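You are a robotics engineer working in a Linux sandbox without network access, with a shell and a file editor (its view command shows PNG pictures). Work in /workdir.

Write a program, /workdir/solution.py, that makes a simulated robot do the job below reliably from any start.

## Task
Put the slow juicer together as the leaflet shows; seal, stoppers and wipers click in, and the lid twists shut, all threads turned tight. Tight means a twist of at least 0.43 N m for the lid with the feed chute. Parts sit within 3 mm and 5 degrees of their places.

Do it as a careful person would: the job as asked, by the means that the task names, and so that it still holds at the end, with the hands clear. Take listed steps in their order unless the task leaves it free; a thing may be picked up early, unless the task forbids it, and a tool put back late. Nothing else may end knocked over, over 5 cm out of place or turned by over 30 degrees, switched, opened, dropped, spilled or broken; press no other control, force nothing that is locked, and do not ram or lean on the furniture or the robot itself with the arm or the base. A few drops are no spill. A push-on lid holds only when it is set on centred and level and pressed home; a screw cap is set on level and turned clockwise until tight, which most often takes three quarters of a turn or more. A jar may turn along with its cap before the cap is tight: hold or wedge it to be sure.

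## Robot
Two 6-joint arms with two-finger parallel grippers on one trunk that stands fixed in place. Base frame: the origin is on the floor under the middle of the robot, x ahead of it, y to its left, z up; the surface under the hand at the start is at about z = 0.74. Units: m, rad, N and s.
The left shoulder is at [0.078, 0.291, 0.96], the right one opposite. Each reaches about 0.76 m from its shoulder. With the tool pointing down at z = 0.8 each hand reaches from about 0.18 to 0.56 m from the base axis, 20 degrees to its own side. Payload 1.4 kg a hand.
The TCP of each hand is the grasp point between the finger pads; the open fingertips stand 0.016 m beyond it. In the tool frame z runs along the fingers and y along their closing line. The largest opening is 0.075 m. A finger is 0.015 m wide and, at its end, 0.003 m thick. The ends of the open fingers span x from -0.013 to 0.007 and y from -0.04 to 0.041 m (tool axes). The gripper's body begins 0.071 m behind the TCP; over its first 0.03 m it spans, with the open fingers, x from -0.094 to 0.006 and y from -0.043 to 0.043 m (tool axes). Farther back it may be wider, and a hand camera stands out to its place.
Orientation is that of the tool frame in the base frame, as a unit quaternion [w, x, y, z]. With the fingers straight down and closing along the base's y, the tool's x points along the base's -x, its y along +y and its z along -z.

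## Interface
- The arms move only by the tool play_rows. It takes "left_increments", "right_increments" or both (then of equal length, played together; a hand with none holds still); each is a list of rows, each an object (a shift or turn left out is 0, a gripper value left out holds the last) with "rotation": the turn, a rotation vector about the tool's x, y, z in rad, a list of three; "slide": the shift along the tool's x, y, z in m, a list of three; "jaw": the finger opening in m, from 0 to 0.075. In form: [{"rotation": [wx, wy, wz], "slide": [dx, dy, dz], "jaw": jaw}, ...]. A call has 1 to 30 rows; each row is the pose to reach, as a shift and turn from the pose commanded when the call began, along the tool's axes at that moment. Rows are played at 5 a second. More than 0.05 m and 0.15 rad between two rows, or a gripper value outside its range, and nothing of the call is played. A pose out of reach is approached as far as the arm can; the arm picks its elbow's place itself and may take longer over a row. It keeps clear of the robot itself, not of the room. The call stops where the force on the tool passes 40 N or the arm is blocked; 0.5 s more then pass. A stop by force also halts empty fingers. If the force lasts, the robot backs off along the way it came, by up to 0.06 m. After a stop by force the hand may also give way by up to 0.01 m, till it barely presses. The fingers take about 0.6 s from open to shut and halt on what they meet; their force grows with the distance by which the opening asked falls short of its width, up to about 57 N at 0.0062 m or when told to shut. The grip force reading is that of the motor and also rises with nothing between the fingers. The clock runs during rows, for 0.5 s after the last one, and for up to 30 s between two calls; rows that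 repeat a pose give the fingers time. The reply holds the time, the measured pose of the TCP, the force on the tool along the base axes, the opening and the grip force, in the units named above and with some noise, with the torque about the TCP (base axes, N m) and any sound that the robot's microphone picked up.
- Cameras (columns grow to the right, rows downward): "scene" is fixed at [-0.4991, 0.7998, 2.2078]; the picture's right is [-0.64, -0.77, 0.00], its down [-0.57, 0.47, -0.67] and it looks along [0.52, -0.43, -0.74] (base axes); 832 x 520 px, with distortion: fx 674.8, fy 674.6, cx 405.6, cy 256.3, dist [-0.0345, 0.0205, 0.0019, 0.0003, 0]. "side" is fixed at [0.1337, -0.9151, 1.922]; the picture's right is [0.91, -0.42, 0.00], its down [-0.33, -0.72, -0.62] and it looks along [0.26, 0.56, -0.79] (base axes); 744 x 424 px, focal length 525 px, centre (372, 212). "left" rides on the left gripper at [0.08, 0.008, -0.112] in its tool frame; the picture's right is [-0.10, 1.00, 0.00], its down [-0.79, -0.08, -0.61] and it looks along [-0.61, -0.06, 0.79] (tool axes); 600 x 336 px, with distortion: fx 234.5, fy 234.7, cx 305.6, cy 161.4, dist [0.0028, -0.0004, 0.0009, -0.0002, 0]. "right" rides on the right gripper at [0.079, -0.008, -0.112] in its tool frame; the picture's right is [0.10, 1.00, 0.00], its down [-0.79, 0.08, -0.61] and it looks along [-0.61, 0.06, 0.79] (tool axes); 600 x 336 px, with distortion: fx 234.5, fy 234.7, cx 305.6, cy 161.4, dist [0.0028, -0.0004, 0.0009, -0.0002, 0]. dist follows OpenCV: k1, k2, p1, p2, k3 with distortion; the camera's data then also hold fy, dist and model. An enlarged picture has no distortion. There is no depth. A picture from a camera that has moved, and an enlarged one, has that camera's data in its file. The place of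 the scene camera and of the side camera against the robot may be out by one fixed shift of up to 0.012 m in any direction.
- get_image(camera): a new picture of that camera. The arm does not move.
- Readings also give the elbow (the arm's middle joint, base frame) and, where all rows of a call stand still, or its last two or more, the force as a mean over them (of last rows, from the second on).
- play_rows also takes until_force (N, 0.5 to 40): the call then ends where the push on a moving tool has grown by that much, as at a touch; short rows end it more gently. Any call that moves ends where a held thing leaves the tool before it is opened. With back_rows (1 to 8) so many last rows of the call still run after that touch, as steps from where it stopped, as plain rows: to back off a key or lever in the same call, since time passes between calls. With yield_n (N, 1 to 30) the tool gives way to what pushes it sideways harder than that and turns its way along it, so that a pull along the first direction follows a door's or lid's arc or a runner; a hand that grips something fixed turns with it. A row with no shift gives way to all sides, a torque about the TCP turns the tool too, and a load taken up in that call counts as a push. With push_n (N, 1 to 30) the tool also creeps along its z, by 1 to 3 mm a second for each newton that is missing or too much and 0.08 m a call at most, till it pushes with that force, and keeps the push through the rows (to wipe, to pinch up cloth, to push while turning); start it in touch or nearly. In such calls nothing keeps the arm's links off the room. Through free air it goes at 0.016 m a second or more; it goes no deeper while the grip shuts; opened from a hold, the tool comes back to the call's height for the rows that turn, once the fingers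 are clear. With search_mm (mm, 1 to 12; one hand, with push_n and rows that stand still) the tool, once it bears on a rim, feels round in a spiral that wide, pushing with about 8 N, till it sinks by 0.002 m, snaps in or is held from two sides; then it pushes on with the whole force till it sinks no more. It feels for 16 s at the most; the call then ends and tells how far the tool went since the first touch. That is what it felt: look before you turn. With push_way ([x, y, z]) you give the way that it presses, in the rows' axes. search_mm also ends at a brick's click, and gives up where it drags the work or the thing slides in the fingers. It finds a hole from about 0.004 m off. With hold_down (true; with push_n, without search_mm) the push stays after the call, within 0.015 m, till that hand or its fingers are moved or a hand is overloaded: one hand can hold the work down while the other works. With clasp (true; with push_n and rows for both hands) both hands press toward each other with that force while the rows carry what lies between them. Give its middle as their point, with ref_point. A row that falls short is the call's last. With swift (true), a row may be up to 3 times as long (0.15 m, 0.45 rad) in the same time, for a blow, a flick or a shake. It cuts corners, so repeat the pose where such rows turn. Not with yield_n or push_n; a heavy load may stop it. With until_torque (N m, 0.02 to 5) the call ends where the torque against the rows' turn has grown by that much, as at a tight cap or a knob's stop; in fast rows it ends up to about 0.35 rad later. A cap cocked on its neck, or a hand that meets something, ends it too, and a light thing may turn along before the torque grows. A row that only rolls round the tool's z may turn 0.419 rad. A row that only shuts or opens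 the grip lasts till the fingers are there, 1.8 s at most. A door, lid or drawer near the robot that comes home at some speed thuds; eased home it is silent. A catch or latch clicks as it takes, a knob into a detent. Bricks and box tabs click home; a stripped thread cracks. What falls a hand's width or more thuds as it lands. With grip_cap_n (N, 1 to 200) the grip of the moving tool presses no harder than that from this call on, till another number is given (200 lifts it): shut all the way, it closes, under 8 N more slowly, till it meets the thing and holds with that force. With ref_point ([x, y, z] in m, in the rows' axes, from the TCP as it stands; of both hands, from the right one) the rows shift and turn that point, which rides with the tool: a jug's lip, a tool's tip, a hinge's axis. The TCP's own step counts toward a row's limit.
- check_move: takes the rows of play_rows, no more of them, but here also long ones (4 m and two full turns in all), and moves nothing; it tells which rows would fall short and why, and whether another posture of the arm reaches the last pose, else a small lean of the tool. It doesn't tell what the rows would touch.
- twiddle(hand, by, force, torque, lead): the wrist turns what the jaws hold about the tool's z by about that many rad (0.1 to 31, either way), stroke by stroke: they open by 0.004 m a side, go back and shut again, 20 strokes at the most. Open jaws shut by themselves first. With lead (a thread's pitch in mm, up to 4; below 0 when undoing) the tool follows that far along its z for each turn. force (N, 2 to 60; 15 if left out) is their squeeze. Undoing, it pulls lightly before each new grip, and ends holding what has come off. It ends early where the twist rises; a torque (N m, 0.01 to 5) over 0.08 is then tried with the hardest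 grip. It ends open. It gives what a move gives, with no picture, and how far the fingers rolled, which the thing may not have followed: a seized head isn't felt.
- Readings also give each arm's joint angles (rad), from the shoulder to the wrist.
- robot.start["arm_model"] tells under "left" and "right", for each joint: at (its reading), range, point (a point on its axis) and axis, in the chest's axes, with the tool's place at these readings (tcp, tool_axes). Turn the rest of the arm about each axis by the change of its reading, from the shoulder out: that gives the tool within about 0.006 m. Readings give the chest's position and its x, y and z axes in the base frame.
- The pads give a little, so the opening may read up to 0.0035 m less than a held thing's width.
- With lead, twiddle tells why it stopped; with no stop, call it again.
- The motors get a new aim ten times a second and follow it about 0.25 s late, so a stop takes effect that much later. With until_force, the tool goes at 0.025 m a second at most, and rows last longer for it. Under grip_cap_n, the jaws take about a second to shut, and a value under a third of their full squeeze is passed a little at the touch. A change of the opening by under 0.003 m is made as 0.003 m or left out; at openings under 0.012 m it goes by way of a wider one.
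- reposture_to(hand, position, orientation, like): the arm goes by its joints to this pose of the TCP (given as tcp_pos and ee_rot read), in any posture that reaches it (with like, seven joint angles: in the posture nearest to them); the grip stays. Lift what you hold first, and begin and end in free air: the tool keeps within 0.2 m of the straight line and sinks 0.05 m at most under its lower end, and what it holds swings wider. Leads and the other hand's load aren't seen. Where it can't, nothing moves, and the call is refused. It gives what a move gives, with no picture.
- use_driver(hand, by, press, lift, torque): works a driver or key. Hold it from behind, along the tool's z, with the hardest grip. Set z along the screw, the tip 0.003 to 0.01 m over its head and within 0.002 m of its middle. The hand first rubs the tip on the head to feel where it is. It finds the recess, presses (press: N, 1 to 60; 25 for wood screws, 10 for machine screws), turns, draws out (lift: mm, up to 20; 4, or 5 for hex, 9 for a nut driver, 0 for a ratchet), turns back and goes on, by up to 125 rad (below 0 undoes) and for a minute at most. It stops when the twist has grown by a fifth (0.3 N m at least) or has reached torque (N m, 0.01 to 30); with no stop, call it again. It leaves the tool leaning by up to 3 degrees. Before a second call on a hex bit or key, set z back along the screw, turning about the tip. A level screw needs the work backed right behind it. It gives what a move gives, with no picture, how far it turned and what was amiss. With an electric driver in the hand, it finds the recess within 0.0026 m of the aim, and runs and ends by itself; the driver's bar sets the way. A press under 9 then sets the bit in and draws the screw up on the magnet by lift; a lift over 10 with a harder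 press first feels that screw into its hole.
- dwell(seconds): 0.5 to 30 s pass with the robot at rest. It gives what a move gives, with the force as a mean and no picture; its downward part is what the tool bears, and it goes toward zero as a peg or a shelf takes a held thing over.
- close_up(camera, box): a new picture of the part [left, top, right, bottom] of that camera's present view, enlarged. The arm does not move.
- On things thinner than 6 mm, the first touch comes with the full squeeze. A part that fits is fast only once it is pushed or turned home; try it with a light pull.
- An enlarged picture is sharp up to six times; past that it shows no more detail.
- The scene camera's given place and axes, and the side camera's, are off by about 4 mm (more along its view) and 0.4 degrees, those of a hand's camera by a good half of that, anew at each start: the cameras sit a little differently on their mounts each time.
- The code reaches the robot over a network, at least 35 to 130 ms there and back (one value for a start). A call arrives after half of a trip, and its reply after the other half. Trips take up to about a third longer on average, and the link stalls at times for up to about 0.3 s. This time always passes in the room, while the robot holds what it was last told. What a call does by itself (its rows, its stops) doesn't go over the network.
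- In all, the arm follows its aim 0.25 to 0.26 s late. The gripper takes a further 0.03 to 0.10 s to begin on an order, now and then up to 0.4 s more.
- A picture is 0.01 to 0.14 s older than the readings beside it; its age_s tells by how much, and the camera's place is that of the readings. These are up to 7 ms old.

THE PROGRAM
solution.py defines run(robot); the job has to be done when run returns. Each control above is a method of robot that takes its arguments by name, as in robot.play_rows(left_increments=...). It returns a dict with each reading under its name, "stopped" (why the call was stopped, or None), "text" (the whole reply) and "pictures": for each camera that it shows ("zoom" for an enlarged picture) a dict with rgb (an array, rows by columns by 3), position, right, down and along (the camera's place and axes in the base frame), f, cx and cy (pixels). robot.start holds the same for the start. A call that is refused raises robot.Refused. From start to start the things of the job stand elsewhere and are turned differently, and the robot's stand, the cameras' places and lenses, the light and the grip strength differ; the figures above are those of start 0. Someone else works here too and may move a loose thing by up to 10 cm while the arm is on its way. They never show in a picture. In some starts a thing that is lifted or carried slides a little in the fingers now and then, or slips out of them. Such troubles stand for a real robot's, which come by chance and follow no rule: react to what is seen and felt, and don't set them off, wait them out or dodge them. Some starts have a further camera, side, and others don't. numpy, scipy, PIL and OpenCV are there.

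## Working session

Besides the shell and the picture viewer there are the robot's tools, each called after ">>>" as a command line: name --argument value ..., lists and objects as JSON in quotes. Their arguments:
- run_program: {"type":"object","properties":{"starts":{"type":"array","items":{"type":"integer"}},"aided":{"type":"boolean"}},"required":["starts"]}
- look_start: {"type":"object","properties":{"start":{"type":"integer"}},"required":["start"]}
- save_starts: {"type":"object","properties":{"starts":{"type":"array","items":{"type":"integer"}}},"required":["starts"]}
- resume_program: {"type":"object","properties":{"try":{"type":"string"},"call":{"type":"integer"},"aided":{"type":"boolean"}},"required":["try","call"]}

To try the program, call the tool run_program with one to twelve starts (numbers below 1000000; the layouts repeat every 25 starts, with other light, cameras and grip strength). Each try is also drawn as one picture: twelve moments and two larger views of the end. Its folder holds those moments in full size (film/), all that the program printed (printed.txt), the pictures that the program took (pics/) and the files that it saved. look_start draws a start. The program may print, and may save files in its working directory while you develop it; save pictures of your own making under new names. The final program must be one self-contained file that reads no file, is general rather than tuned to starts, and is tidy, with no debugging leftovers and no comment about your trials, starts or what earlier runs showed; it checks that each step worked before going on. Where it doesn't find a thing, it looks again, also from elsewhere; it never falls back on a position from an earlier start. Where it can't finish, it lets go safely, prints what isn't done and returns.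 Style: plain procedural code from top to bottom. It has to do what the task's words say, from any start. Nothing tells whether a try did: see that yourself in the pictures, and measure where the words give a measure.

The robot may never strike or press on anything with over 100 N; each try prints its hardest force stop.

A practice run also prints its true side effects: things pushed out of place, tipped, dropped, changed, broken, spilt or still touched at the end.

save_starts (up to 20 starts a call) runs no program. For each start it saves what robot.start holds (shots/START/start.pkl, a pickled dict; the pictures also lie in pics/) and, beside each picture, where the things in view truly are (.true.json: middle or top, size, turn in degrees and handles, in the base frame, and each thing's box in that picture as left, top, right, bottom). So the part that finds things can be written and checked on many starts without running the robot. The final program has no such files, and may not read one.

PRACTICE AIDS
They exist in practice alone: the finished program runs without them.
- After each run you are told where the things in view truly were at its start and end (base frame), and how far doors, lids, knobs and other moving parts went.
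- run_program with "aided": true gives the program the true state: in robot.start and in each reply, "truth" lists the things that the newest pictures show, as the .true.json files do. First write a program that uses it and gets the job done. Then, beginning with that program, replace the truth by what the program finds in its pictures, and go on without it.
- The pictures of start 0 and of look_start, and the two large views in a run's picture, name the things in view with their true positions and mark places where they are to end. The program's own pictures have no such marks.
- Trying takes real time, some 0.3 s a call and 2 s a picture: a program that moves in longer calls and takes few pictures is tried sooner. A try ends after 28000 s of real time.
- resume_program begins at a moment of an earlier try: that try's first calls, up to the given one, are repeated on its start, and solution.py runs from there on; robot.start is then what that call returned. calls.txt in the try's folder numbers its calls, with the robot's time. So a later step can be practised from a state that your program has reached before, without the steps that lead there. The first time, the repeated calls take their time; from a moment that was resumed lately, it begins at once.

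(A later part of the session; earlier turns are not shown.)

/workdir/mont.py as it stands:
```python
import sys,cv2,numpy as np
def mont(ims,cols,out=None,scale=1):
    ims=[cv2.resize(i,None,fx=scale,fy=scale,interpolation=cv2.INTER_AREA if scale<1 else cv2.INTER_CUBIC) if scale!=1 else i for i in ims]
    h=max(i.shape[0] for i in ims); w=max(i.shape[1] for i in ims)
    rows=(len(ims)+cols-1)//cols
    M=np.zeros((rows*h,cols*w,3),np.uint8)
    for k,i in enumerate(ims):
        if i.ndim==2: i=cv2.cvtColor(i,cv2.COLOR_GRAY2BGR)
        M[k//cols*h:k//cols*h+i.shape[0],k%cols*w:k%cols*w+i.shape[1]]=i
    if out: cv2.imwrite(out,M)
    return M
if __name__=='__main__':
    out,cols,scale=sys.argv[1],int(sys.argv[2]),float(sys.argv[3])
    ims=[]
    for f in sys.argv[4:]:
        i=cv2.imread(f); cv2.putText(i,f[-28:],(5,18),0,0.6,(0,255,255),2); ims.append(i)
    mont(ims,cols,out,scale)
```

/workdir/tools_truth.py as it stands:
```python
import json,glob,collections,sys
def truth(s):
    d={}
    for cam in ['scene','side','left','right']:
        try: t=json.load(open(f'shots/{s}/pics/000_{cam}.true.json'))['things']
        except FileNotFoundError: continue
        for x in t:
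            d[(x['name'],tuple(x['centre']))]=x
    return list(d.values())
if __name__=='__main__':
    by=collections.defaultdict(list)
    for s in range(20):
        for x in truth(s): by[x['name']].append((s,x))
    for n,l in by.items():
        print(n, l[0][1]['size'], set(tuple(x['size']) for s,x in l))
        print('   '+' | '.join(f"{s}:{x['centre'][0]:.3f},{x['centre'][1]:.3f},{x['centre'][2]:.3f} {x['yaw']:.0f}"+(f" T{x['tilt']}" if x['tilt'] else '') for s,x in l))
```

```bash
cd /workdir && cat src/25_robot.py src/30_fit.py
```

```text
# ---------------------------------------------------------------- the robot's arms and hands

HANDS = ('left', 'right')
SIDE = {'left': 1, 'right': -1}
UPPER_ARM = np.array([0, 0, 0.264])
FOREARM = np.array([-0.06, 0, 0.245])
WRIST = np.array([0, 0, 0.0739])
GRIPPER = np.array([0.044, 0, 0.1664])
LOWEST = np.array([-2.5, -1.536, 0.26, -1.536, -1.536, -2.06])
HIGHEST = np.array([2.5, 2.06, 3.054, 1.536, 1.536, 2.06])
WIDEST = 0.075


def finger(side):
    cuts = [(13.8, -5.8, -0.3, 2.7), (-12.9, -30.6, 0.8, 7.3), (-34, -46.4, 1.7, 15.9),
            (-53, -92, 2.5, 23.6), (-68, -92, 2.5, 23.6)]
    part = model([convex((x, side * y, z) for z, back, *faces in pair for x in (back, 6.3) for y in faces)
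                  for pair in zip(cuts, cuts[1:])], 2)
    c = part['creases']
    part['creases'] = c[((abs(c[:, 5]) > 0.5) | (c[:, 2] > 0.005)) & (c[:, 2] > -0.052) & (c[:, 0] > -0.04)]
    return part


FINGERS = {1: finger(1), -1: finger(-1)}
PALM = model([block((-94, 6), (-43, 43), (-90, -66)), block((-92, -14), (-30, 30), (-200, -90))], 4)
LENS = model([convex([(x, y, z) for y in (-22, 22) for x, z in ((70, -119), (89, -104), (104, -124), (85, -139))]),
              block((-14, 85), (-12, 12), (-138, -124))], 4)
LINK = model([block((-40, 40), (-42, 42), (-35, 290))], 15)


def shoulder(hand):
    return np.array([0.06, 0.3 * SIDE[hand], 0.96])


def links(hand, q):
    """The frames of the arm's six joints, each after its own turn, and of the tool."""
    frames = [pose(None, shoulder(hand))]
    for offset, axis, angle in zip((0 * X, 0.02 * X, UPPER_ARM, FOREARM, WRIST, 0 * X, GRIPPER),
                                   (Z, Y, Y, Y, X, Z, Z), (*q, 0)):
        frames.append(frames[-1] @ pose(turn(axis * angle), offset))
    return frames[1:]


def joints(hand, tools):
    """The joint angles for a tool pose (or a stack of them), and how far they stay within their limits."""
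    r = tools[..., :3, :3]
    centre = tools[..., :3, 3] - r @ GRIPPER - shoulder(hand)
    q1 = np.arctan2(centre[..., 1], centre[..., 0])
    c, s = np.cos(q1)[..., None], np.sin(q1)[..., None]
    out, across = c * r[..., 0, :] + s * r[..., 1, :], c * r[..., 1, :] - s * r[..., 0, :]
    pitch = np.arctan2(out[..., 2], r[..., 2, 2]) % (2 * np.pi)
    u = norm(centre[..., :2]) - 0.02 - WRIST[2] * np.sin(pitch)
    v = centre[..., 2] - WRIST[2] * np.cos(pitch)
    a, b = norm(UPPER_ARM), norm(FOREARM)
    cosine = (u * u + v * v - a * a - b * b) / (2 * a * b)
    bend = np.arccos(np.clip(cosine, -1, 1))
    q2 = np.arctan2(u, v) - np.arctan2(b * np.sin(bend), a + b * np.cos(bend))
    q3 = bend + np.arctan2(-FOREARM[0], FOREARM[2])
    q = np.stack([q1, q2, q3, pitch - q2 - q3, -np.arcsin(np.clip(across[..., 2], -1, 1)),
                  np.arctan2(across[..., 0], across[..., 1])], -1)
    return q, np.minimum(np.minimum(q - LOWEST, HIGHEST - q).min(-1), 4 * (0.99 - np.abs(cosine)))


def read_pose(reply, hand):
    w, *xyz = reply[hand + '_ee_rot']
    return pose(Rotation.from_quat([*xyz, w]).as_matrix(), reply[hand + '_tcp_pos'])


def hand_solids(tool, opening):
    return [(PALM, tool)] + [(FINGERS[side], tool @ pose(None, side * opening / 2 * Y)) for side in (1, -1)]


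def arm_solids(hand, q):
    frames = links(hand, q)
    return [(LINK, frames[1]), (LINK, frames[2] @ pose(turn(-0.08 * Y), -0.035 * X)),
            (LINK, frames[3] @ np.diag([1, 1, 0.3, 1]))]

# ---------------------------------------------------------------- where things are, and edge fitting

PLACE = {}    # name -> pose, in the frame of its parent
PARENT = {}   # name -> what it rides on; absent for what stands in the room


def chain(name):
    return [name] + (chain(PARENT[name]) if name in PARENT else [])


def where(name):
    return where(PARENT[name]) @ PLACE[name] if name in PARENT else PLACE[name]


def put(name, m):
    PLACE[name] = inverse(where(PARENT[name])) @ m if name in PARENT else m


def attach(name, parent):
    m = where(name)
    PARENT.pop(name, None)
    if parent:
        PARENT[name] = parent
    put(name, m)


def middle(name):
    return apply(where(name), PARTS[name]['middle']) if name in PARTS else where(name)[:3, 3]


def make_shot(picture, camera):
    """An undistorted picture in brightness and two colour channels, with its level of grain."""
    mix = np.array([[0.45, 0.65, 0.35], [0.8, -0.8, 0.0], [0.35, 0.35, -0.7]], np.float32)
    image = cv2.GaussianBlur(cv2.transform(picture['rgb'].astype(np.float32), mix), (0, 0), 0.9)
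    grain = np.percentile(norm(image[2::3, ::3] - image[:-2:3, ::3]), 35) / 2
    return {'rgb': picture['rgb'], 'image': image, 'grain': grain, 'camera': camera, 'fields': {},
            'f': picture['f'], 'centre': np.array([picture['cx'], picture['cy']]) - PIXEL_ORIGIN,
            'size': np.array(image.shape[1::-1]), 'robot': []}


def project(shot, points):
    p = apply(inverse(where(shot['camera'])), points)
    return shot['centre'] + shot['f'] * p[..., :2] / np.maximum(p[..., 2:], 1e-3), p[..., 2]


def edge_points(shot, name, others=True, framed=True):
    """The part's edge points that the picture should show: in its frame, as pixels, and the pixels' normals."""
    part, m, eye = PARTS[name], where(name), where(shot['camera'])[:3, 3]
    local_eye = apply(inverse(m), eye)
    points, along, outward = outline(part, local_eye)
    pixels, depth = project(shot, apply(m, points))
    keep = depth > 0.02
    if framed:
        keep &= (pixels > 4).all(1) & (pixels < shot['size'] - 5).all(1)
    if not part['clear']:
        keep[keep] = ~hides(part, (points + 0.4 * MM * outward)[keep], local_eye)
    for other in PLACE if others else ():
        if other != name and other in PARTS and not PARTS[other]['clear'] and keep.any():
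            back = inverse(where(other))
            lifted = (points + 0.6 * MM * outward + 1.5 * MM * unit(local_eye - points))[keep]
            keep[keep] = ~hides(PARTS[other], apply(back @ m, lifted), apply(back, eye))
    for solid, from_camera, margin in shot['robot'] if others else ():
        if keep.any():
            to_solid = from_camera @ inverse(where(shot['camera'])) @ m
            keep[keep] = ~hides(solid, apply(to_solid, points[keep]), from_camera[:3, 3], margin)
    points, pixels = points[keep], pixels[keep]
    tangent = unit(project(shot, apply(m, points + 0.1 * MM * along[keep]))[0] - pixels)
    return points, pixels, tangent[:, ::-1] * [1, -1]


def edges_across(shot, pixels, normals, reach):
    """The strongest edges within reach along each normal: their offsets and strengths (0 to 1)."""
    offsets = np.arange(-reach - 2, reach + 3, dtype=np.float32)
    line = pixels[:, None] + offsets[:, None] * normals[:, None]
    colour = 0
    for aside in (-3, -1.5, 0, 1.5, 3):
        at = (line + aside * normals[:, None, ::-1] * [1, -1]).astype(np.float32)
        colour = colour + cv2.remap(shot['image'], at, None, cv2.INTER_LINEAR, borderMode=cv2.BORDER_REPLICATE)
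    slope = norm(colour[:, 2:] - colour[:, :-2]).astype(np.float32) / 10
    before, here, after = slope[:, :-2], slope[:, 1:-1], slope[:, 2:]
    floor = 1.3 * shot['grain'] + 0.25
    strength = here ** 2 / (here ** 2 + floor ** 2 * 2) * np.sqrt(here / (here + 5 * floor))
    strength *= np.minimum(1, 1.6 * here / (cv2.dilate(slope, np.ones((1, 9), np.uint8))[:, 1:-1] + 1e-6))
    strength *= (here > before) & (here >= after)
    exact = offsets[2:-2] + np.clip(0.5 * (after - before) / (2 * here - before - after + 1e-6), -0.5, 0.5)
    best = np.argsort(-strength, 1)[:, :6]
    return np.take_along_axis(exact, best, 1), np.take_along_axis(strength, best, 1)


def spread(shift, angle, axes=None):
    """A pose's uncertainty as a covariance, from a shift in mm and an angle in degrees (one or three each)."""
    c = np.diag(np.r_[np.ones(3) * shift * MM, np.ones(3) * angle * DEG] ** 2)
    return c if axes is None else np.kron(np.eye(2), axes) @ c @ np.kron(np.eye(2), axes).T


def nudge(name, step):
    put(name, shifted(turned(where(name), step[3:], middle(name)), step[:3]))


def departure(name, old):
    """How far a thing now lies from its old place in its parent's frame."""
    m = where(name)
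    old = where(PARENT[name]) @ old if name in PARENT else old
    local = apply(inverse(m), middle(name))
    return np.r_[apply(m, local) - apply(old, local), turn_of(m[:3, :3] @ old[:3, :3].T)]


def scan(shot, name, reach):
    points, pixels, normals = edge_points(shot, name)
    if len(points) < 6:
        return None
    scale = shot['f'] / norm(middle(name) - where(shot['camera'])[:3, 3])
    offsets, strengths = edges_across(shot, pixels, normals, int(np.clip(reach * scale, 5, 40)))
    noise = np.hypot(0.5, 0.15 * MM * scale) * np.sqrt(max(1.0, len(points) / 50))
    return dict(shot=shot, name=name, points=points, pixels=pixels, normals=normals, scale=scale,
                offsets=offsets, strengths=strengths, noise=noise, tight=np.hypot(0.8, 0.2 * MM * scale))


def match(s, width):
    """Soft choice among the edges near each model point: the miss in pixels, its weight, and the support."""
    world = apply(where(s['name']), s['points'])
    gap = s['offsets'] - ((project(s['shot'], world)[0] - s['pixels']) * s['normals']).sum(1)[:, None]
    likely = s['strengths'] * np.exp(-0.5 * (gap / max(width * s['scale'], s['tight'])) ** 2)
    total = likely.sum(1)
    return world, (likely * gap).sum(1) / (total + 1e-9), total / (total + 0.2), likely.max(1)


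def pixel_slopes(s, world, free):
    """How each point's pixel moves along its normal with a shift and turn of each free thing."""
    camera = where(s['shot']['camera'])
    p = apply(inverse(camera), world)
    pull = np.c_[s['normals'], -(s['normals'] * p[:, :2]).sum(1) / p[:, 2]] * s['shot']['f'] / p[:, 2:]
    pull = pull @ camera[:3, :3].T
    slopes = np.zeros((len(p), 6 * len(free)))
    for k, name in enumerate(free):
        sign = (name in chain(s['name'])) - (name in chain(s['shot']['camera']))
        if sign:
            slopes[:, 6 * k:6 * k + 6] = sign * np.c_[pull, np.cross(world - middle(name), pull)]
    return slopes


def fit(views, free, widths=(2.0, 0.7, 0.0), anchor=None):
    """Move the free things till the models' edges lie on those of the pictures.

    views: (shot, part) pairs. free: name -> covariance about its place in anchor (or where it is now).
    Returns each view's support (0 to 1) and number of points, and each free thing's covariance.
    """
    anchor = anchor or {name: PLACE[name] for name in free}
    prior = np.zeros((6 * len(free),) * 2)
    for k, name in enumerate(free):
        prior[6 * k:6 * k + 6, 6 * k:6 * k + 6] = np.linalg.inv(free[name])
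    for width, narrower in zip(widths, [*widths[1:], 0.0]):
        scans = [scan(shot, name, (3 * width + 1) * MM) for shot, name in views]
        for share in (0, 0.25, 0.5, 0.75):
            normal = prior.copy()
            right = -prior @ np.concatenate([departure(name, anchor[name]) for name in free])
            for s in filter(None, scans):
                world, miss, weight, _ = match(s, (width + share * (narrower - width)) * MM)
                slopes = pixel_slopes(s, world, free)
                weighted = slopes.T * weight / s['noise'] ** 2
                normal += weighted @ slopes
                right += weighted @ miss
            step = np.linalg.solve(normal, right)
            for k, name in enumerate(free):
                nudge(name, 1.3 * step[6 * k:6 * k + 6])
    covariance = np.linalg.inv(normal)
    support = [(match(s, 0)[3].mean(), len(s['points'])) if s else (0.0, 0) for s in scans]
    return np.array(support), {n: covariance[6 * k:6 * k + 6, 6 * k:6 * k + 6] for k, n in enumerate(free)}


def edge_field(shot, shrink):
    """The picture's edges, made smaller, as cosine and sine of twice their direction."""
    if shrink not in shot['fields']:
        small = cv2.resize(shot['image'], None, fx=1 / shrink, fy=1 / shrink, interpolation=cv2.INTER_AREA)
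        gx, gy = (cv2.Sobel(small, -1, *k, scale=1 / 8) for k in ((1, 0), (0, 1)))
        xx, yy, xy = (gx * gx).sum(2), (gy * gy).sum(2), (gx * gy).sum(2)
        power = xx + yy
        level = 0.7 * power + 0.3 * cv2.dilate(power, np.ones((5, 5), np.uint8)) + (1.2 + shot['grain']) ** 2
        shot['fields'][shrink] = cv2.GaussianBlur(np.dstack([xx - yy, 2 * xy]) / level[..., None], (0, 0), 0.8)
    return shot['fields'][shrink]


def agreement(shot, at, normals, shrink):
    nx, ny = normals.T.astype(np.float32)
    found = cv2.remap(edge_field(shot, shrink), at.astype(np.float32), None, cv2.INTER_LINEAR)
    return found.reshape(len(at), -1) @ np.stack([nx * nx - ny * ny, 2 * nx * ny], 1).ravel() / len(nx)


def shift_scores(shot, pixels, normals, shifts, shrink):
    """How well an outline agrees with the picture's edges at each of the shifts (in pixels)."""
    pick = np.linspace(0, len(pixels) - 1, min(len(pixels), 220)).astype(int)
    at = ((pixels[pick] + 0.5) / shrink - 0.5).astype(np.float32) + (shifts / shrink).astype(np.float32)[:, None]
    return agreement(shot, at, normals[pick], shrink)


def best_shift(shot, names, reach):
    """The shift of the parts across the line of sight that suits the picture best, and its score."""
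    found = [edge_points(shot, name) for name in names]
    pixels, normals = (np.vstack([f[k] for f in found]) for k in (1, 2))
    if len(pixels) < 8:
        return np.zeros(3), 0.0
    camera = where(shot['camera'])
    scale = shot['f'] / project(shot, middle(names[0]))[1]
    shrink = int(np.clip(round(min(reach * scale / 18, scale * PARTS[names[0]]['radius'] / 14)), 1, 6))
    steps = min(int(reach * scale / shrink) + 1, 60)
    shifts = np.mgrid[-steps:steps + 1, -steps:steps + 1].reshape(2, -1).T * float(shrink)
    scores = shift_scores(shot, pixels, normals, shifts, shrink)
    best = np.argmax(scores * (1 - 0.15 * (norm(shifts) / (steps * shrink)) ** 2))
    return camera[:3, :2] @ shifts[best] / scale, scores[best]


def slide_camera(shot, names, reach):
    """Turn a camera so that the parts' outlines fall on the picture's."""
    shift, score = best_shift(shot, names, reach)
    camera = where(shot['camera'])
    sight = middle(names[0]) - camera[:3, 3]
    put(shot['camera'], turned(camera, swing(sight + shift, sight), camera[:3, 3]))
    return score



CELL = 0.072
GRID = np.c_[(np.mgrid[:24, :24].reshape(2, -1).T - 11.5) * CELL / 24, np.zeros(576)]


def sweep(shot, name, m):
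    """How well the part's outline agrees with the picture when it is moved from m over a patch of the table."""
    PLACE[name] = m
    camera = where(shot['camera'])
    pixel, depth = project(shot, middle(name))
    scale = shot['f'] / max(depth, 0.05)
    if depth < 0.1 or (np.abs(pixel - shot['size'] / 2) > shot['size'] / 2 + 0.02 * scale).any():
        return np.zeros(len(GRID))
    points, _, normals = edge_points(shot, name, others=False, framed=False)
    pick = np.linspace(0, len(points) - 1, 70).astype(int)
    p = apply(inverse(camera) @ m, points[pick]).astype(np.float32) + (GRID @ camera[:3, :3]).astype(np.float32)[:, None]
    shrink = int(np.clip(round(2.5 * MM * scale), 1, 6))
    at = p[..., :2] / p[..., 2:] * (shot['f'] / shrink) + ((shot['centre'] + 0.5) / shrink - 0.5).astype(np.float32)
    return agreement(shot, at, normals[pick], shrink)
```

```bash
cd /workdir && cat src/40_plan.py dev/reach.py dev/env2.py
```

```text
# ---------------------------------------------------------------- room to move, and ways to hold a part

# name -> what it goes on, its place there, and how far above that its way in begins (mm)
SEATS = {
    'brush': ('base', (76, -52, 10), 30), 'cup': ('base', (128, 0, 9.8), 4), 'beaker': ('base', (-128, 0, 9.8), 4),
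    'sieve': ('beaker', (0, 0, 74.7), 20), 'drum': ('base', (0, 0, 141), 34), 'seal': ('drum', (0, 0, 0.2), 76),
    'juice stopper': ('drum', (-94.5, 0, 33), 12), 'pulp stopper': ('drum', (94.5, 0, 33), 12),
    'frame': ('drum', (0, 0, 15), 61), 'wiper 1': ('frame', (53.2, 0, 5), 56), 'wiper 2': ('frame', (-53.2, 0, 5), 56),
    'strainer': ('drum', (0, 0, 15), 61), 'auger': ('drum', (0, 0, 25), 51), 'lid': ('drum', (0, 0, 64), 12),
    'funnel': ('lid', (0, 0, 63), 12), 'pusher': ('funnel', (0, 0, -46.8), 83),
}
ROUND = range(0, 360, 10)
# name -> faces to pinch: radius and height of their top edge, thickness, slope, depths of grip, headings
PINCHES = {
    'brush': [(0, 112, 11.2, 0, (12,), (90, 270))],
    'cup': [(36.6, 104.7, 2.5, 0, (20,), ROUND)],
    'beaker': [(36.6, 94.6, 2.5, 0, (20,), ROUND)],
    'sieve': [(36, 28.8, 10, 0, (9,), ROUND)],
    'drum': [(62, 76, 4, 0, (22,), ROUND)],
    'seal': [(0, 25, 42, 0, (8.5,), ROUND)],
    'juice stopper': [(0, 25.7, 25, 0, (13,), ROUND)],
    'pulp stopper': [(0, 25.7, 29.6, 0, (13,), ROUND)],
    'frame': [(49.4, 45, 2.5, 0, (9,), [a for a in ROUND if 40 <= a % 180 <= 140])],
    'wiper 1': [(0, 54, 4.4, 0, (14,), (0, 180)), (0, 54, 11.6, 0, (14,), (90, 270))],
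    'strainer': [(45.4, 58, 4, 0, (9,), ROUND)],
    'auger': [(0, 50, 15.6, 0, (14,), ROUND)],
    'lid': [(0, 75, 44.8, 0, (35,), ROUND)],
    'funnel': [(44.7, 36, 2.7, 41, (17,), ROUND)],
    'pusher': [(0, 98, 27.8, 0, (14,), ROUND)],
}
PINCHES['wiper 2'] = PINCHES['wiper 1']
LET_GO = {'frame': 5, 'wiper 1': 12, 'wiper 2': 12}   # may be let go this far above the seat (mm)
TRUNK = model([block((-80, 155), (-425, 425), (700, 865)), lathe((0, 860, 0), (45, 860, 0), (45, 2200, 0), (0, 2200, 0), at=(-40, 0))]
              + [lathe((0, 860, 0), (52, 860, 0), (52, 1000, 0), (0, 1000, 0), at=(60, y)) for y in (-300, 300)], 50)
FAR = 0.03


def thin_out(points, spacing):
    return points[np.unique((points / spacing).round(), axis=0, return_index=True)[1]]


def hand_cloud():
    """Points on the hand: place, the share of the opening that moves them, and the room that they want."""
    rows = []
    for side, part in FINGERS.items():
        points = np.vstack([skin(s, 2.5 * MM) for s in part['solids']])
        for chosen, spacing, room in ((points[:, 2] > -0.015, 3.5, 0), (points[:, 2] <= -0.015, 9, 2)):
            rows += [(*p, side / 2, room * MM) for p in thin_out(points[chosen], spacing * MM)]
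    rows += [(*p, 0, 7 * MM) for part in (PALM, LENS) for p in thin_out(part['skin'], 0.02)]
    return np.array(rows)


CLOUD = hand_cloud()


def grips(name):
    """The ways to hold a part: tool poses in its frame, the thickness between the fingers and the tilt."""
    tip = np.array([(x, 0, z) for z in np.arange(-40, 14.1, 1.5) for x in np.arange(6.2, -18.7 + 0.93 * z, -1.5)]) * MM
    found = []
    for radius, top, width, slope, depths, headings in PINCHES[name]:
        for depth, tilt in itertools.product(depths, np.arange(-60, 81, 5) * DEG):
            leaning = turn(-tilt * Y) @ np.diag([-1.0, 1, -1])
            face = tip @ leaning.T
            low = face[:, 2].min() + depth * MM
            tool = pose(leaning, [-face[face[:, 2] < low, 0].mean(), 0, -low])
            for angle, flip in itertools.product(headings, (0, np.pi) if radius else (0,)):
                m = standing(None, angle * DEG) @ pose(turn(slope * DEG * Y), [radius * MM, 0, top * MM])
                found.append((m @ standing(None, np.pi / 2 + flip) @ tool, width * MM, tilt))
    return [np.array(column) for column in zip(*found)]


def gap_to(part, m, points, room):
    """The least gap between points that want some room and a part at pose m, up to FAR."""
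    p = apply(inverse(m), points)
    near = (np.abs(p - part['box'][0]) < part['box'][1] + FAR).all(1)
    return min(FAR, (distance(part, p[near]) - room[near]).min()) if near.any() else FAR


def obstacles(skip=()):
    return [(PARTS[name], where(name)) for name in PLACE
            if name in PARTS and name not in skip and chain(name)[-1] not in HANDS]


def clearance(tools, opening, things, load=None):
    """The least gap between the hand (with its load) at these poses and the things, the table and the trunk."""
    points, room = CLOUD[:, :3] + np.outer(CLOUD[:, 3] * opening, Y), CLOUD[:, 4]
    if load is not None:
        points, room = np.vstack([points, load]), np.r_[room, np.zeros(len(load))]
    points = (points @ tools[:, :3, :3].transpose(0, 2, 1) + tools[:, None, :3, 3]).reshape(-1, 3)
    room = np.tile(room, len(tools))
    centre, half = (points.max(0) + points.min(0)) / 2, np.ptp(points, axis=0) / 2
    gaps = [(points[:, 2] - room).min() - MAT, gap_to(TRUNK, np.eye(4), points, room)]
    for part, m in things:
        if (np.abs(apply(m, part['middle']) - centre) < half + part['radius'] + FAR).all():
            gaps.append(gap_to(part, m, points, room))
    return min(gaps)


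def way_out(tools):
    """The direction in which open fingers leave a part: as nearly upward as their faces allow."""
    across = tools[..., :3, 1]
    return unit(Z - across * across[..., 2:])


def along(tools, direction, lengths):
    out = np.repeat(tools[..., None, :, :], len(lengths), -3)
    out[..., :3, 3] += np.asarray(direction)[..., None, :] * np.array(lengths)[:, None]
    return out
exec(open('/workdir/dev/env2.py').read())
G={n:grips(n) for n in SEATS}; print(len(CLOUD),{n:len(g[0]) for n,g in G.items()})
LEFT={'drum','seal','juice stopper','pulp stopper','frame','wiper 1','wiper 2','strainer'}
def study(s,mode):
    tr=truth(s); PLACE.clear(); PARENT.clear(); PLACE.update(truth_poses(tr)); out=[]
    b=PLACE['base']; w=(PLACE['wiper 1'][:3,3]+PLACE['wiper 2'][:3,3])/2; edge=w[0]-0.08
    if mode=='pull':
        ax=b[:3,0]*np.sign(b[0,0]); low=apply(b,np.array([[x,y,0] for x in(-.175,.175) for y in(-.07,.07)]))[:,0].min()
        d=max(0,low-edge); PLACE['base']=shifted(b,-ax*d/max(ax[0],0.7))
    if mode=='turn': PLACE['base']=standing([edge+0.1,b[1,3],TABLE],np.pi/2)
    for n in SEATS:
        h='left' if n in LEFT else 'right'; par,at,rise=SEATS[n]; g,wd,tilt=G[n]
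        PLACE.pop(n,None); seat=where(par)@pose(None,np.array(at)*MM); T=seat@g
        lg=LET_GO.get(n,0)*MM; path=along(T,np.tile(Z,(len(T),1)),[lg,rise*MM+0.015]); rt=along(T,way_out(T),[0.045])
        m=np.minimum(joints(h,path)[1].min(1),joints(h,rt)[1].min(1)); ok=np.flatnonzero(m>0.08)
        ok=ok[np.argsort(abs(tilt[ok]-10*DEG)-0.1*m[ok])]; best=None; things=obstacles()
        for i in ok[:150]:
            c=clearance(along(T[i],Z,[lg,lg+0.02]),wd[i]+0.006,things)
            if c>0.0: best=i; break
        out.append('  --' if best is None else f'{tilt[best]/DEG:4.0f}'); PLACE[n]=seat
    b=PLACE['base']; print(f'{s:2d} {mode:5s} {b[0,3]:.2f} {b[1,3]:5.2f} {heading(b[:3,0])/DEG:5.0f}',''.join(out))
print(' '*25,' '.join(n[:3] for n in SEATS))
for mode in sys.argv[1:]:
    for s in range(20): study(s,mode)
import pickle,sys,time,json,os
os.environ['OMP_NUM_THREADS']=os.environ['OPENBLAS_NUM_THREADS']='1'
sys.path.insert(0,'/workdir')
from mont import mont
for f in('00_head','10_solids','20_parts','25_robot','30_fit','40_plan'): exec(open(f'/workdir/src/{f}.py').read())
np.set_printoptions(precision=3, suppress=True, linewidth=200)
PIXEL_ORIGIN=0.0
_s=open('/workdir/dev/env.py').read(); exec(_s[_s.index('NAMES='):])
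from tools_truth import truth
```

```bash
cd /workdir && cat dev/lib0.py dev/env.py dev/align.py dev/armfit.py dev/e_survey.py tools_truth.py mont.py
```

```text
import numpy as np, pickle, time, os, cv2
from scipy.spatial.transform import Rotation as Rot
np.set_printoptions(precision=4, suppress=True, linewidth=200)
def rv(v): return Rot.from_rotvec(v).as_matrix()
def lg(R): return Rot.from_matrix(R).as_rotvec()
def T(R=None,p=None):
    M=np.eye(4)
    if R is not None: M[:3,:3]=R
    if p is not None: M[:3,3]=p
    return M
def inv(M): return T(M[:3,:3].T,-M[:3,:3].T@M[:3,3])
def q2R(q): return Rot.from_quat([q[1],q[2],q[3],q[0]]).as_matrix()
def R2q(R):
    x,y,z,w=Rot.from_matrix(R).as_quat(); return [float(w),float(x),float(y),float(z)]
def Rz(a): return rv([0,0,a])
DOWN=np.diag([-1.,1,-1])
def tool(az,tilt,roll=0):
    return Rz(np.radians(az))@rv([0,-np.radians(tilt),0])@DOWN@Rz(np.radians(roll))
def read(r,h): return T(q2R(r[h+'_ee_rot']),r[h+'_tcp_pos'])
class S: pass
LOG=[]
def init(robot):
    S.robot=robot; S.last=robot.start
    S.cmd={h:read(robot.start,h) for h in('left','right')}
    LOG.append(('start',None,robot.start))
def call(name,**kw):
    t=time.time()
    r=getattr(S.robot,name)(**kw)
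    if 'left_tcp_pos' in r or 'right_tcp_pos' in r: S.last=r
    r['wall']=time.time()-t
    r['cmd']={h:S.cmd[h].copy() for h in S.cmd}
    LOG.append((name,kw,r)); return r
def rows_to(h,G,step=0.04,astep=0.12,jaw=None):
    D=inv(S.cmd[h])@G; w=lg(D[:3,:3]); d=D[:3,3]
    n=max(1,int(np.ceil(max(np.linalg.norm(d)/step,np.linalg.norm(w)/astep))))
    rows=[{'slide':(d*k/n).tolist(),'rotation':(w*k/n).tolist()} for k in range(1,n+1)]
    if jaw is not None:
        for r in rows: r['jaw']=jaw
    return rows
def move(h,G,step=0.04,astep=0.12,jaw=None,hold=0,**kw):
    while True:
        rows=rows_to(h,G,step,astep,jaw); more=len(rows)>30-hold
        rows=rows[:30-hold]
        if not more: rows=rows+[rows[-1]]*hold
        S.cmd[h]=S.cmd[h]@T(rv(rows[-1]['rotation']),rows[-1]['slide'])
        r=call('play_rows',**{h+'_increments':rows},**kw)
        if r['stopped']:
            print('STOP',r['stopped']); S.cmd[h]=read(r,h); return r
        if not more: return r
def err(h,G=None):
    G=S.cmd[h] if G is None else G
    M=read(S.last,h); return np.r_[(M[:3,3]-G[:3,3])*1000,np.degrees(lg(M[:3,:3]@G[:3,:3].T))].round(1)
def snap(cam,box=None):
    if box is None: return call('get_image',camera=cam)['pictures'][cam]
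    return call('close_up',camera=cam,box=[int(b) for b in box])['pictures']['zoom']
def dump(): pickle.dump(LOG,open('log.pkl','wb'))
def things(r=None):
    return {t['name']:t for t in (r or S.robot.start)['truth']}
def mosaic(cam,box,z=6):
    p0=S.robot.start['pictures'][cam]; H,W=p0['rgb'].shape[:2]
    w,h=int(np.ceil(W/z)),int(np.ceil(H/z)); tiles=[]
    for y in range(box[1],box[3],h-6):
        for x in range(box[0],box[2],w-6):
            x=min(x,W-w); y=min(y,H-h)
            tiles.append(snap(cam,[x,y,x+w,y+h]))
    f=tiles[0]['f']; cx=max(t['cx']*f/t['f'] for t in tiles); cy=max(t['cy']*f/t['f'] for t in tiles)
    Wd=int(max(cx+(t['rgb'].shape[1]-t['cx'])*f/t['f'] for t in tiles)); Hd=int(max(cy+(t['rgb'].shape[0]-t['cy'])*f/t['f'] for t in tiles))
    out=np.zeros((Hd,Wd,3),np.uint8)
    for t in tiles:
        s=f/t['f']; A=np.array([[s,0,cx-s*t['cx']],[0,s,cy-s*t['cy']]])
        m=cv2.warpAffine(np.ones(t['rgb'].shape[:2],np.uint8)*255,A,(Wd,Hd))==255
        out[m]=cv2.warpAffine(t['rgb'],A,(Wd,Hd),flags=cv2.INTER_CUBIC,borderMode=cv2.BORDER_REPLICATE)[m]
    p=dict(tiles[0]); p.update(rgb=out,cx=cx,cy=cy); return p
SH={'left':np.array([0.06,0.3,0.96]),'right':np.array([0.06,-0.3,0.96])}
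LO=np.array([-2.5,-1.5359,0.26,-1.5359,-1.5359,-2.0595]); HI=np.array([2.5,2.0595,3.054,1.5359,1.5359,2.0595])
def Ry(a): return rv([0,a,0])
def Rx(a): return rv([a,0,0])
def fk(h,q):
    R1=Rz(q[0]); p=SH[h]+R1@[0.02,0,0]
    R2=R1@Ry(q[1]); e=p+R2@[0,0,0.264]
    R3=R2@Ry(q[2]); w=e+R3@[-0.06,0,0.245]
    R4=R3@Ry(q[3]); c=w+R4@[0,0,0.0739]
    R=R4@Rx(q[4])@Rz(q[5])
    return T(R,c+R@[0.044,0,0.1664])
def ik(h,G):
    R=G[:3,:3]; c=G[:3,3]-R@[0.044,0,0.1664]-SH[h]
    a=np.arctan2(c[1],c[0]); L=Rz(-a)@R
    q5=-np.arcsin(np.clip(L[1,2],-1,1)); s=np.arctan2(L[0,2],L[2,2])%(2*np.pi)
    M=(Ry(s)@Rx(q5)).T@L; q6=np.arctan2(M[1,0],M[0,0])
    u=np.hypot(c[0],c[1])-0.02-0.0739*np.sin(s); v=c[2]-0.0739*np.cos(s)
    l2=np.hypot(0.06,0.245); k=(u*u+v*v-0.264**2-l2**2)/(2*0.264*l2)
    if abs(k)>1: return None
    b=np.arccos(k); q2=np.arctan2(u,v)-np.arctan2(l2*np.sin(b),0.264+l2*np.cos(b)); q3=b+np.arctan2(0.06,0.245)
    return np.array([a,q2,q3,s-q2-q3,q5,q6])
def ok(h,G,m=0.03):
    q=ik(h,G); return q is not None and np.all(q>LO+m) and np.all(q<HI-m)
def qread(r,h):
    q=np.array(r[h+'_joint angles']); s=-1 if h=='left' else 1
    return np.array([s*q[0],q[1],q[3],q[4],s*(q[5]-np.pi/2),s*q[6]])
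def azim(h,p): return np.degrees(np.arctan2(p[1]-SH[h][1],p[0]-SH[h][0]))
def show(h,tag=''):
    r=S.last; print(tag,'t',r['t'],'p',r[h+'_tcp_pos'],'err',err(h),'F',r[h+'_ft_force'],'M',r[h+'_moment'],'jaw',r[h+'_opening'],r[h+'_gripper_force'],r['stopped'] or '',[ (k,v) for k,v in r.items() if not k.startswith(('left_','right_','chest')) and k not in('t','text','truth','pictures','wall','cmd','stopped') and 'joints allow' not in k] or '')
def jaw(h,w,n=1,**kw): return call('play_rows',**{h+'_increments':[{'jaw':w}]*n},**kw)
def proj(p,X):
    X=np.asarray(X,float)-p['position']; z=X@p['along']
    return np.stack([p['cx']+p['f']*(X@p['right'])/z,p['cy']+p['f']*(X@p['down'])/z],-1)
def zoom_at(cam,X,z=6):
    p0=S.robot.start['pictures'][cam]; H,W=p0['rgb'].shape[:2]
    if cam in SH:
        C=inv(read(S.robot.start,cam)); M=read(S.last,cam)@C
        p0=dict(p0); p0['position']=M[:3,:3]@p0['position']+M[:3,3]
        for k in('right','down','along'): p0[k]=M[:3,:3]@p0[k]
    u,v=proj(p0,X); w,h=int(np.ceil(W/z)),int(np.ceil(H/z))
    x=int(np.clip(u-w/2,0,W-w)); y=int(np.clip(v-h/2,0,H-h))
    return snap(cam,[x,y,x+w,y+h])
def mount(h):
    p=S.robot.start['pictures'][h]
    return inv(read(S.robot.start,h))@T(np.array([p['right'],p['down'],p['along']]).T,p['position'])
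def view_pose(h,X,d,tilt,daz=0,up=18):
    C=mount(h); R=tool(azim(h,X)+daz,tilt); Rc=R@C[:3,:3]
    ray=Rc@[0,-np.sin(np.radians(up)),np.cos(np.radians(up))]
    return T(R,np.array(X)-d*ray-R@C[:3,3])
def hop(h,G,z=0.96):
    A=S.cmd[h].copy(); B=G.copy(); A[2,3]=max(A[2,3],z); B[2,3]=max(B[2,3],z)
    for P in (A,B):
        if P[2,3]>(S.cmd[h] if P is A else G)[2,3]+1e-4 and ok(h,P): move(h,P)
    return move(h,G)
def ray(p,u,v): return p['along']+p['right']*(u-p['cx'])/p['f']+p['down']*(v-p['cy'])/p['f']
def on_z(p,u,v,z):
    d=ray(p,u,v); return p['position']+d*(z-p['position'][2])/d[2]
def play(paths,**kw):
    n=max(len(p) for p in paths.values()); args={}
    for h,p in paths.items():
        p=list(p)+[p[-1]]*(n-len(p)); I=inv(S.cmd[h])
        args[h+'_increments']=[{'slide':(I@G)[:3,3].tolist(),'rotation':lg((I@G)[:3,:3]).tolist()} for G in p]; S.cmd[h]=p[-1]
    r=call('play_rows',**args,**kw)
    for h in paths:
        if r['stopped'] or h+' hand out of reach' in r['text']:
            print('SHORT/STOP',r['stopped'],[v for k,v in r.items() if 'reach' in k]); S.cmd[h]=read(r,h)
    return r
def jpath(h,G):
    a,b=ik(h,S.cmd[h]),ik(h,G)
    for n in range(1,60):
        P=[fk(h,a+(b-a)*k/n) for k in range(n+1)]
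        if all(np.linalg.norm(p[:3,3]-q[:3,3])<0.045 and np.linalg.norm(lg(p[:3,:3].T@q[:3,:3]))<0.14 for p,q in zip(P,P[1:])): return P[1:]
def qe(h): return np.degrees(ik(h,read(S.last,h))-ik(h,S.cmd[h])).round(2)
import pickle,sys,time,json,os
sys.path.insert(0,'/workdir')
from mont import mont
for f in('00_head','10_solids','25_robot','30_fit'): exec(open(f'/workdir/src/{f}.py').read())
np.set_printoptions(precision=3, suppress=True, linewidth=200)
exec(open('/workdir/dev/params.py').read())
if os.path.exists('/workdir/dev/P.json'): P.update(json.load(open('/workdir/dev/P.json')))
PARTS=build(P); PIXEL_ORIGIN=0.0
NAMES={'juicer motor base':'base','juice beaker':'beaker','foam sieve':'sieve','pulp cup':'cup','cleaning brush':'brush','juicing drum':'drum','wiper frame':'frame','steel strainer':'strainer','auger':'auger','feed funnel':'funnel','food pusher':'pusher','shaft seal':'seal','juice stopper':'juice stopper','pulp stopper':'pulp stopper','lid':'lid'}
def campose(p):
    R=np.array([p['right'],p['down'],p['along']]).T; u,s,v=np.linalg.svd(R); return pose(u@v,p['position'])
def truth_poses(tr):
    out={}; w=0
    for t in tr:
        n=NAMES.get(t['name'])
        if n is None: w+=1; n=f'wiper {w}'
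        c=np.array(t['centre']); R=turn(Z*t['yaw']*DEG); mid=np.array([0,0,t['size'][2]/2])
        if n=='brush': R=R@np.array([[0,-1,0],[0,0,-1],[1,0,0.]]); mid=np.array([0.004,0,0.0625])
        if n=='base': mid[1]=0.003
        if n=='drum': mid[1]=0.005
        if n=='lid': mid[2]=0.032
        out[n]=pose(R,c-R@mid)
    return out
def draw(shot,names,crop=True,size=450,label='',raw=False):
    im=shot['rgb'][...,::-1].copy(); pts=[]
    for n in names:
        s=scan(shot,n,0.002)
        if s: pts.append((s['pixels'],match(s,0)[3]))
    if not pts: return np.zeros((size,size,3),np.uint8)
    a=np.vstack([p for p,w in pts]); c=(a.min(0)+a.max(0))/2; r=(a.max(0)-a.min(0)).max()/2*1.12+6
    if not crop: c=shot['size']/2; r=c.max()
    k=size/(2*r); A=np.array([[k,0,size/2-k*c[0]],[0,k,size/2-k*c[1]]]); im=cv2.warpAffine(im,A,(size,size),flags=cv2.INTER_CUBIC)
    for p,w in [] if raw else pts:
        for q,x in zip(p@A[:,:2].T+A[:,2],w): cv2.circle(im,(int(q[0]*16),int(q[1]*16)),17,(255,255,0) if x>0.3 else (0,0,255),-1,cv2.LINE_AA,4)
    if sh_flip(shot): im=im[::-1,::-1].copy()
    cv2.putText(im,label,(4,14),0,0.5,(255,0,255),2); return im
def rd(r,h): q=r[h+'_ee_rot']; return pose(Rotation.from_quat([*q[1:],q[0]]).as_matrix(),r[h+'_tcp_pos'])
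def saveP(): json.dump(P,open('/workdir/dev/P.json','w'))
def add_robot(sh,r,campose_,own=None):
    for h in HANDS:
        M=rd(r,h); mine=h==own
        sol=hand_solids(M,r[h+'_opening'])+([] if mine else [(LENS,M)]+arm_solids(h,joints(h,M)[0]))
        sh['robot']+=[(p,np.linalg.inv(m)@campose_,0.001 if mine else 0.012) for p,m in sol]
def sh_flip(shot): return where(shot['camera'])[2,1]>0
exec(open('/workdir/dev/shape.py').read())
FP={n:PARTS.pop(n) for n in('finger+','finger-')}
def mount_of(h,zs,r):
    PARTS.update(FP); keep=dict(PLACE); PLACE.clear(); F=list(FP)
    PLACE['cam']=inverse(rd(r,h))@campose(zs[2]); PLACE['cam'][2,3]+=1; a=dict(PLACE)
    PLACE['finger+']=pose(None,[0,0.0375,1]); PLACE['finger-']=pose(None,[0,-0.0375,1])
    sh=make_shot(zs[2],'cam'); d,sc=best_shift(sh,F,0.006); PLACE['cam']=shifted(PLACE['cam'],-d)
    fit([(sh,n) for n in F],{'cam':spread(2.2,0.15)},(2,1,0.4,0),a); m=shifted(PLACE['cam'],-Z)
    PLACE.clear(); PLACE.update(keep)
    for n in FP: PARTS.pop(n)
    return m
def align(s):
    d=pickle.load(open(f'/workdir/runs/009_start{s}/survey.pkl','rb'))
    sc=scene_from(d['truth'],[]); parts=list(PLACE); free=sc['free']; anchor=sc['anchor']; views=[]
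    mounts={}
    for h in HANDS:
        ms=[mount_of(h,zs,r) for k,hh,zs,r in d['hand'] if hh==h]
        mounts[h]=pose(Rotation.from_matrix([m[:3,:3] for m in ms]).mean().as_matrix(),np.median([m[:3,3] for m in ms],0))
    for tag,c,p,r in d['fixed']:
        sh=make_shot(p,c); add_robot(sh,r,campose(p))
        if c not in PLACE:
            anchor[c]=PLACE[c]=campose(p); free[c]=spread(10,0.6); slide_camera(sh,parts,0.04); fit([(sh,n) for n in parts],{c:free[c]},(4,2,1),anchor)
        if tag=='out': views+=[(sh,n) for n in parts]; rout=r
    for t,c,p in d['zoom']:
        n=NAMES[t['name']]
        if n in parts: sh=make_shot(p,c); add_robot(sh,rout,campose(p)); views.append((sh,n))
    recs=[]
    for k,h,zs,r in d['hand']:
        c=f'{h}{k}'; anchor[c]=PLACE[c]=rd(r,h)@mounts[h]; free[c]=spread(8,4); shs=[make_shot(z,c) for z in zs]
        for sh in shs: add_robot(sh,r,PLACE[c],h)
        vs=[(sh,n) for sh in shs for n in parts if len(edge_points(sh,n)[0])>12]
        best=None; C0=PLACE[c]
        for roll in(-2.5,0,2.5):
          for sh in shs:
            names=[n for x,n in vs if x is sh]
            if not names: continue
            PLACE[c]=turned(C0,C0[:3,2]*roll*DEG,C0[:3,3]); names.sort(key=lambda n:-len(edge_points(sh,n)[0])); slide_camera(sh,names,0.045)
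            su,cov=fit(vs,{c:free[c]},(4,2,1),anchor); q=(su[:,0]*su[:,1]).sum()/su[:,1].sum()
            if best is None or q>best[0]: best=(q,PLACE[c])
        if best is None: continue
        PLACE[c]=best[1]; views+=vs; recs.append((k,h,c,r,best[0]))
    su,cov=fit(views,free,(1,0.5,0),anchor); out=[]
    for k,h,c,r,q in recs:
        out.append(dict(s=s,k=k,h=h,read=rd(r,h),cmd=r['cmd'][h],true=PLACE[c]@inverse(mounts[h]),cam=PLACE[c],mount=mounts[h],cov=cov[c],q=q,r=r))
        M=out[-1]['true']; R=rd(r,h); print(s,h,k,round(q,2),((M[:3,3]-R[:3,3])*1000).round(1),(turn_of(M@inverse(R))/DEG).round(2),'sd',np.sqrt(np.trace(cov[c][:3,:3])*1e6).round(1))
    # cropped views for shape work
    V=[]
    for (sh,n),x in zip(views,su):
        px=edge_points(sh,n)[1]
        if len(px)<25 or sh['f']/norm(middle(n)-where(sh['camera'])[:3,3])<1200: continue
        a=np.maximum(px.min(0)-25,0).astype(int); b=(px.max(0)+25).astype(int)
        V.append((dict(rgb=sh['rgb'][a[1]:b[1],a[0]:b[0]].copy(),f=sh['f'],cx=sh['centre'][0]-a[0],cy=sh['centre'][1]-a[1]),sh['camera'],[(1 if p is FINGERS[1] else -1 if p is FINGERS[-1] else 'PALM' if p is PALM else 'LENS' if p is LENS else 'LINK',m,g) for p,m,g in sh['robot']],n,sh['grain']))
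    pickle.dump(dict(hands=out,place=dict(PLACE),free=free,anchor=anchor,views=V),open(f'/workdir/dev/al{s}.pkl','wb'))
for s in sys.argv[1:]: align(int(s))
exec(open('/workdir/dev/env.py').read())
R=[x for s in(1,2,5,7,11,14) for x in pickle.load(open(f'dev/al{s}.pkl','rb'))['hands'] if not(x['s']==1 and x['h']=='right' and x['k']==1)]
AX=(2,1,1,1,0,2)
def jac(h,q):
    F=links(h,q); p=F[-1][:3,3]
    return np.array([np.r_[np.cross(f[:3,a],p-f[:3,3]),f[:3,a]] for f,a in zip(F,AX)]).T,F
def grav(h,q):
    J,F=jac(h,q); tau=np.zeros(6)
    for i,(m,c) in {1:(1.5,[0,0,0.13]),2:(1.0,[-0.05,0,0.12]),3:(0.45,[0,0,0.05]),5:(1.0,[0,0,0.07])}.items():
        p=apply(F[i],np.array(c))
        for j in range(i+1): tau[j]+=np.cross(p-F[j][:3,3],-Z*m*9.81)@F[j][:3,AX[j]]
    return tau
for x in R:
    x['q']=joints(x['h'],x['read'])[0]; x['J'],F=jac(x['h'],x['q']); x['tau']=grav(x['h'],x['q'])
    x['e']=np.r_[x['true'][:3,3]-x['read'][:3,3],turn_of(x['true']@inverse(x['read']))]
    x['dq']=np.linalg.solve(x['J'],x['e'])
if __name__=='__main__':
  for x in R:
    if x['s'] in(2,7,14): print(x['s'],x['h'][0],x['k'],(x['dq']/DEG).round(2),(x['q']/DEG).round(0),x['tau'].round(1),((joints(x['h'],x['cmd'])[0]-x['q'])/DEG).round(1))
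def run(robot):
    init(robot); out={'start':robot.start,'fixed':[],'hand':[]}
    seen={}
    def note(r):
        for t in r['truth']: seen[(t['name'],tuple(t['centre']))]=t
    note(robot.start)
    def both(x,y,z,az,tilt,roll=0):
        P={h:jpath(h,T(tool(s*az,tilt,s*roll),[x,s*y,z])) for h,s in(('left',1),('right',-1))}
        return play({h:p+[p[-1]]*3 for h,p in P.items()})
    def strip(r): return {k:v for k,v in r.items() if k not in('pictures','truth','text')}
    def fixed(tag):
        for c in('scene','side'):
            if c not in robot.start['pictures']: continue
            p=robot.start['pictures'][c]; H,W=p['rgb'].shape[:2]
            uv=proj(p,[[x,y,z] for x in(0.19,0.85) for y in(-0.68,0.62) for z in(0.74,0.86)])
            b=[int(max(0,uv[:,0].min())),int(max(0,uv[:,1].min())),int(min(W,uv[:,0].max())),int(min(H,uv[:,1].max()))]
            z=max(1.0,min(3,1.0/(p['f']/np.linalg.norm(p['position']-[0.45,0,0.76])/1000)))
            out['fixed'].append((tag,c,mosaic(c,b,z),strip(S.last))); note(LOG[-1][2])
    for k,ps in enumerate([(0.27,0.36,0.98,0,-8),(0.47,0.40,0.97,10,14),(0.30,0.15,1.02,-35,10),(0.44,0.17,1.0,25,25),(0.40,0.52,0.97,-35,22),(0.27,0.45,1.04,5,25)]):
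        both(*ps); r=call('dwell',seconds=0.5)
        for h in SH:
            out['hand'].append((k,h,[snap(h,b) for b in([10,0,310,168],[290,0,590,168],[150,100,450,268])],strip(r))); note(LOG[-1][2])
        if k==2: fixed('in')
    both(0.10,0.56,1.0,80,0); fixed('out')
    out['truth']=list(seen.values()); out['zoom']=[]
    for t in out['truth']:
        for c in('scene','side'):
            if c in robot.start['pictures'] and t['size'][0]>0.04: out['zoom'].append((t,c,zoom_at(c,t['centre'],6 if t['size'][0]<0.3 else 3.5)))
    pickle.dump(out,open('survey.pkl','wb'))
import json,glob,collections,sys
def truth(s):
    d={}
    for cam in ['scene','side','left','right']:
        try: t=json.load(open(f'shots/{s}/pics/000_{cam}.true.json'))['things']
        except FileNotFoundError: continue
        for x in t:
            d[(x['name'],tuple(x['centre']))]=x
    return list(d.values())
if __name__=='__main__':
    by=collections.defaultdict(list)
    for s in range(20):
        for x in truth(s): by[x['name']].append((s,x))
    for n,l in by.items():
        print(n, l[0][1]['size'], set(tuple(x['size']) for s,x in l))
        print('   '+' | '.join(f"{s}:{x['centre'][0]:.3f},{x['centre'][1]:.3f},{x['centre'][2]:.3f} {x['yaw']:.0f}"+(f" T{x['tilt']}" if x['tilt'] else '') for s,x in l))
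import sys,cv2,numpy as np
def mont(ims,cols,out=None,scale=1):
    ims=[cv2.resize(i,None,fx=scale,fy=scale,interpolation=cv2.INTER_AREA if scale<1 else cv2.INTER_CUBIC) if scale!=1 else i for i in ims]
    h=max(i.shape[0] for i in ims); w=max(i.shape[1] for i in ims)
    rows=(len(ims)+cols-1)//cols
    M=np.zeros((rows*h,cols*w,3),np.uint8)
    for k,i in enumerate(ims):
        if i.ndim==2: i=cv2.cvtColor(i,cv2.COLOR_GRAY2BGR)
        M[k//cols*h:k//cols*h+i.shape[0],k%cols*w:k%cols*w+i.shape[1]]=i
    if out: cv2.imwrite(out,M)
    return M
if __name__=='__main__':
    out,cols,scale=sys.argv[1],int(sys.argv[2]),float(sys.argv[3])
    ims=[]
    for f in sys.argv[4:]:
        i=cv2.imread(f); cv2.putText(i,f[-28:],(5,18),0,0.6,(0,255,255),2); ims.append(i)
    mont(ims,cols,out,scale)
```

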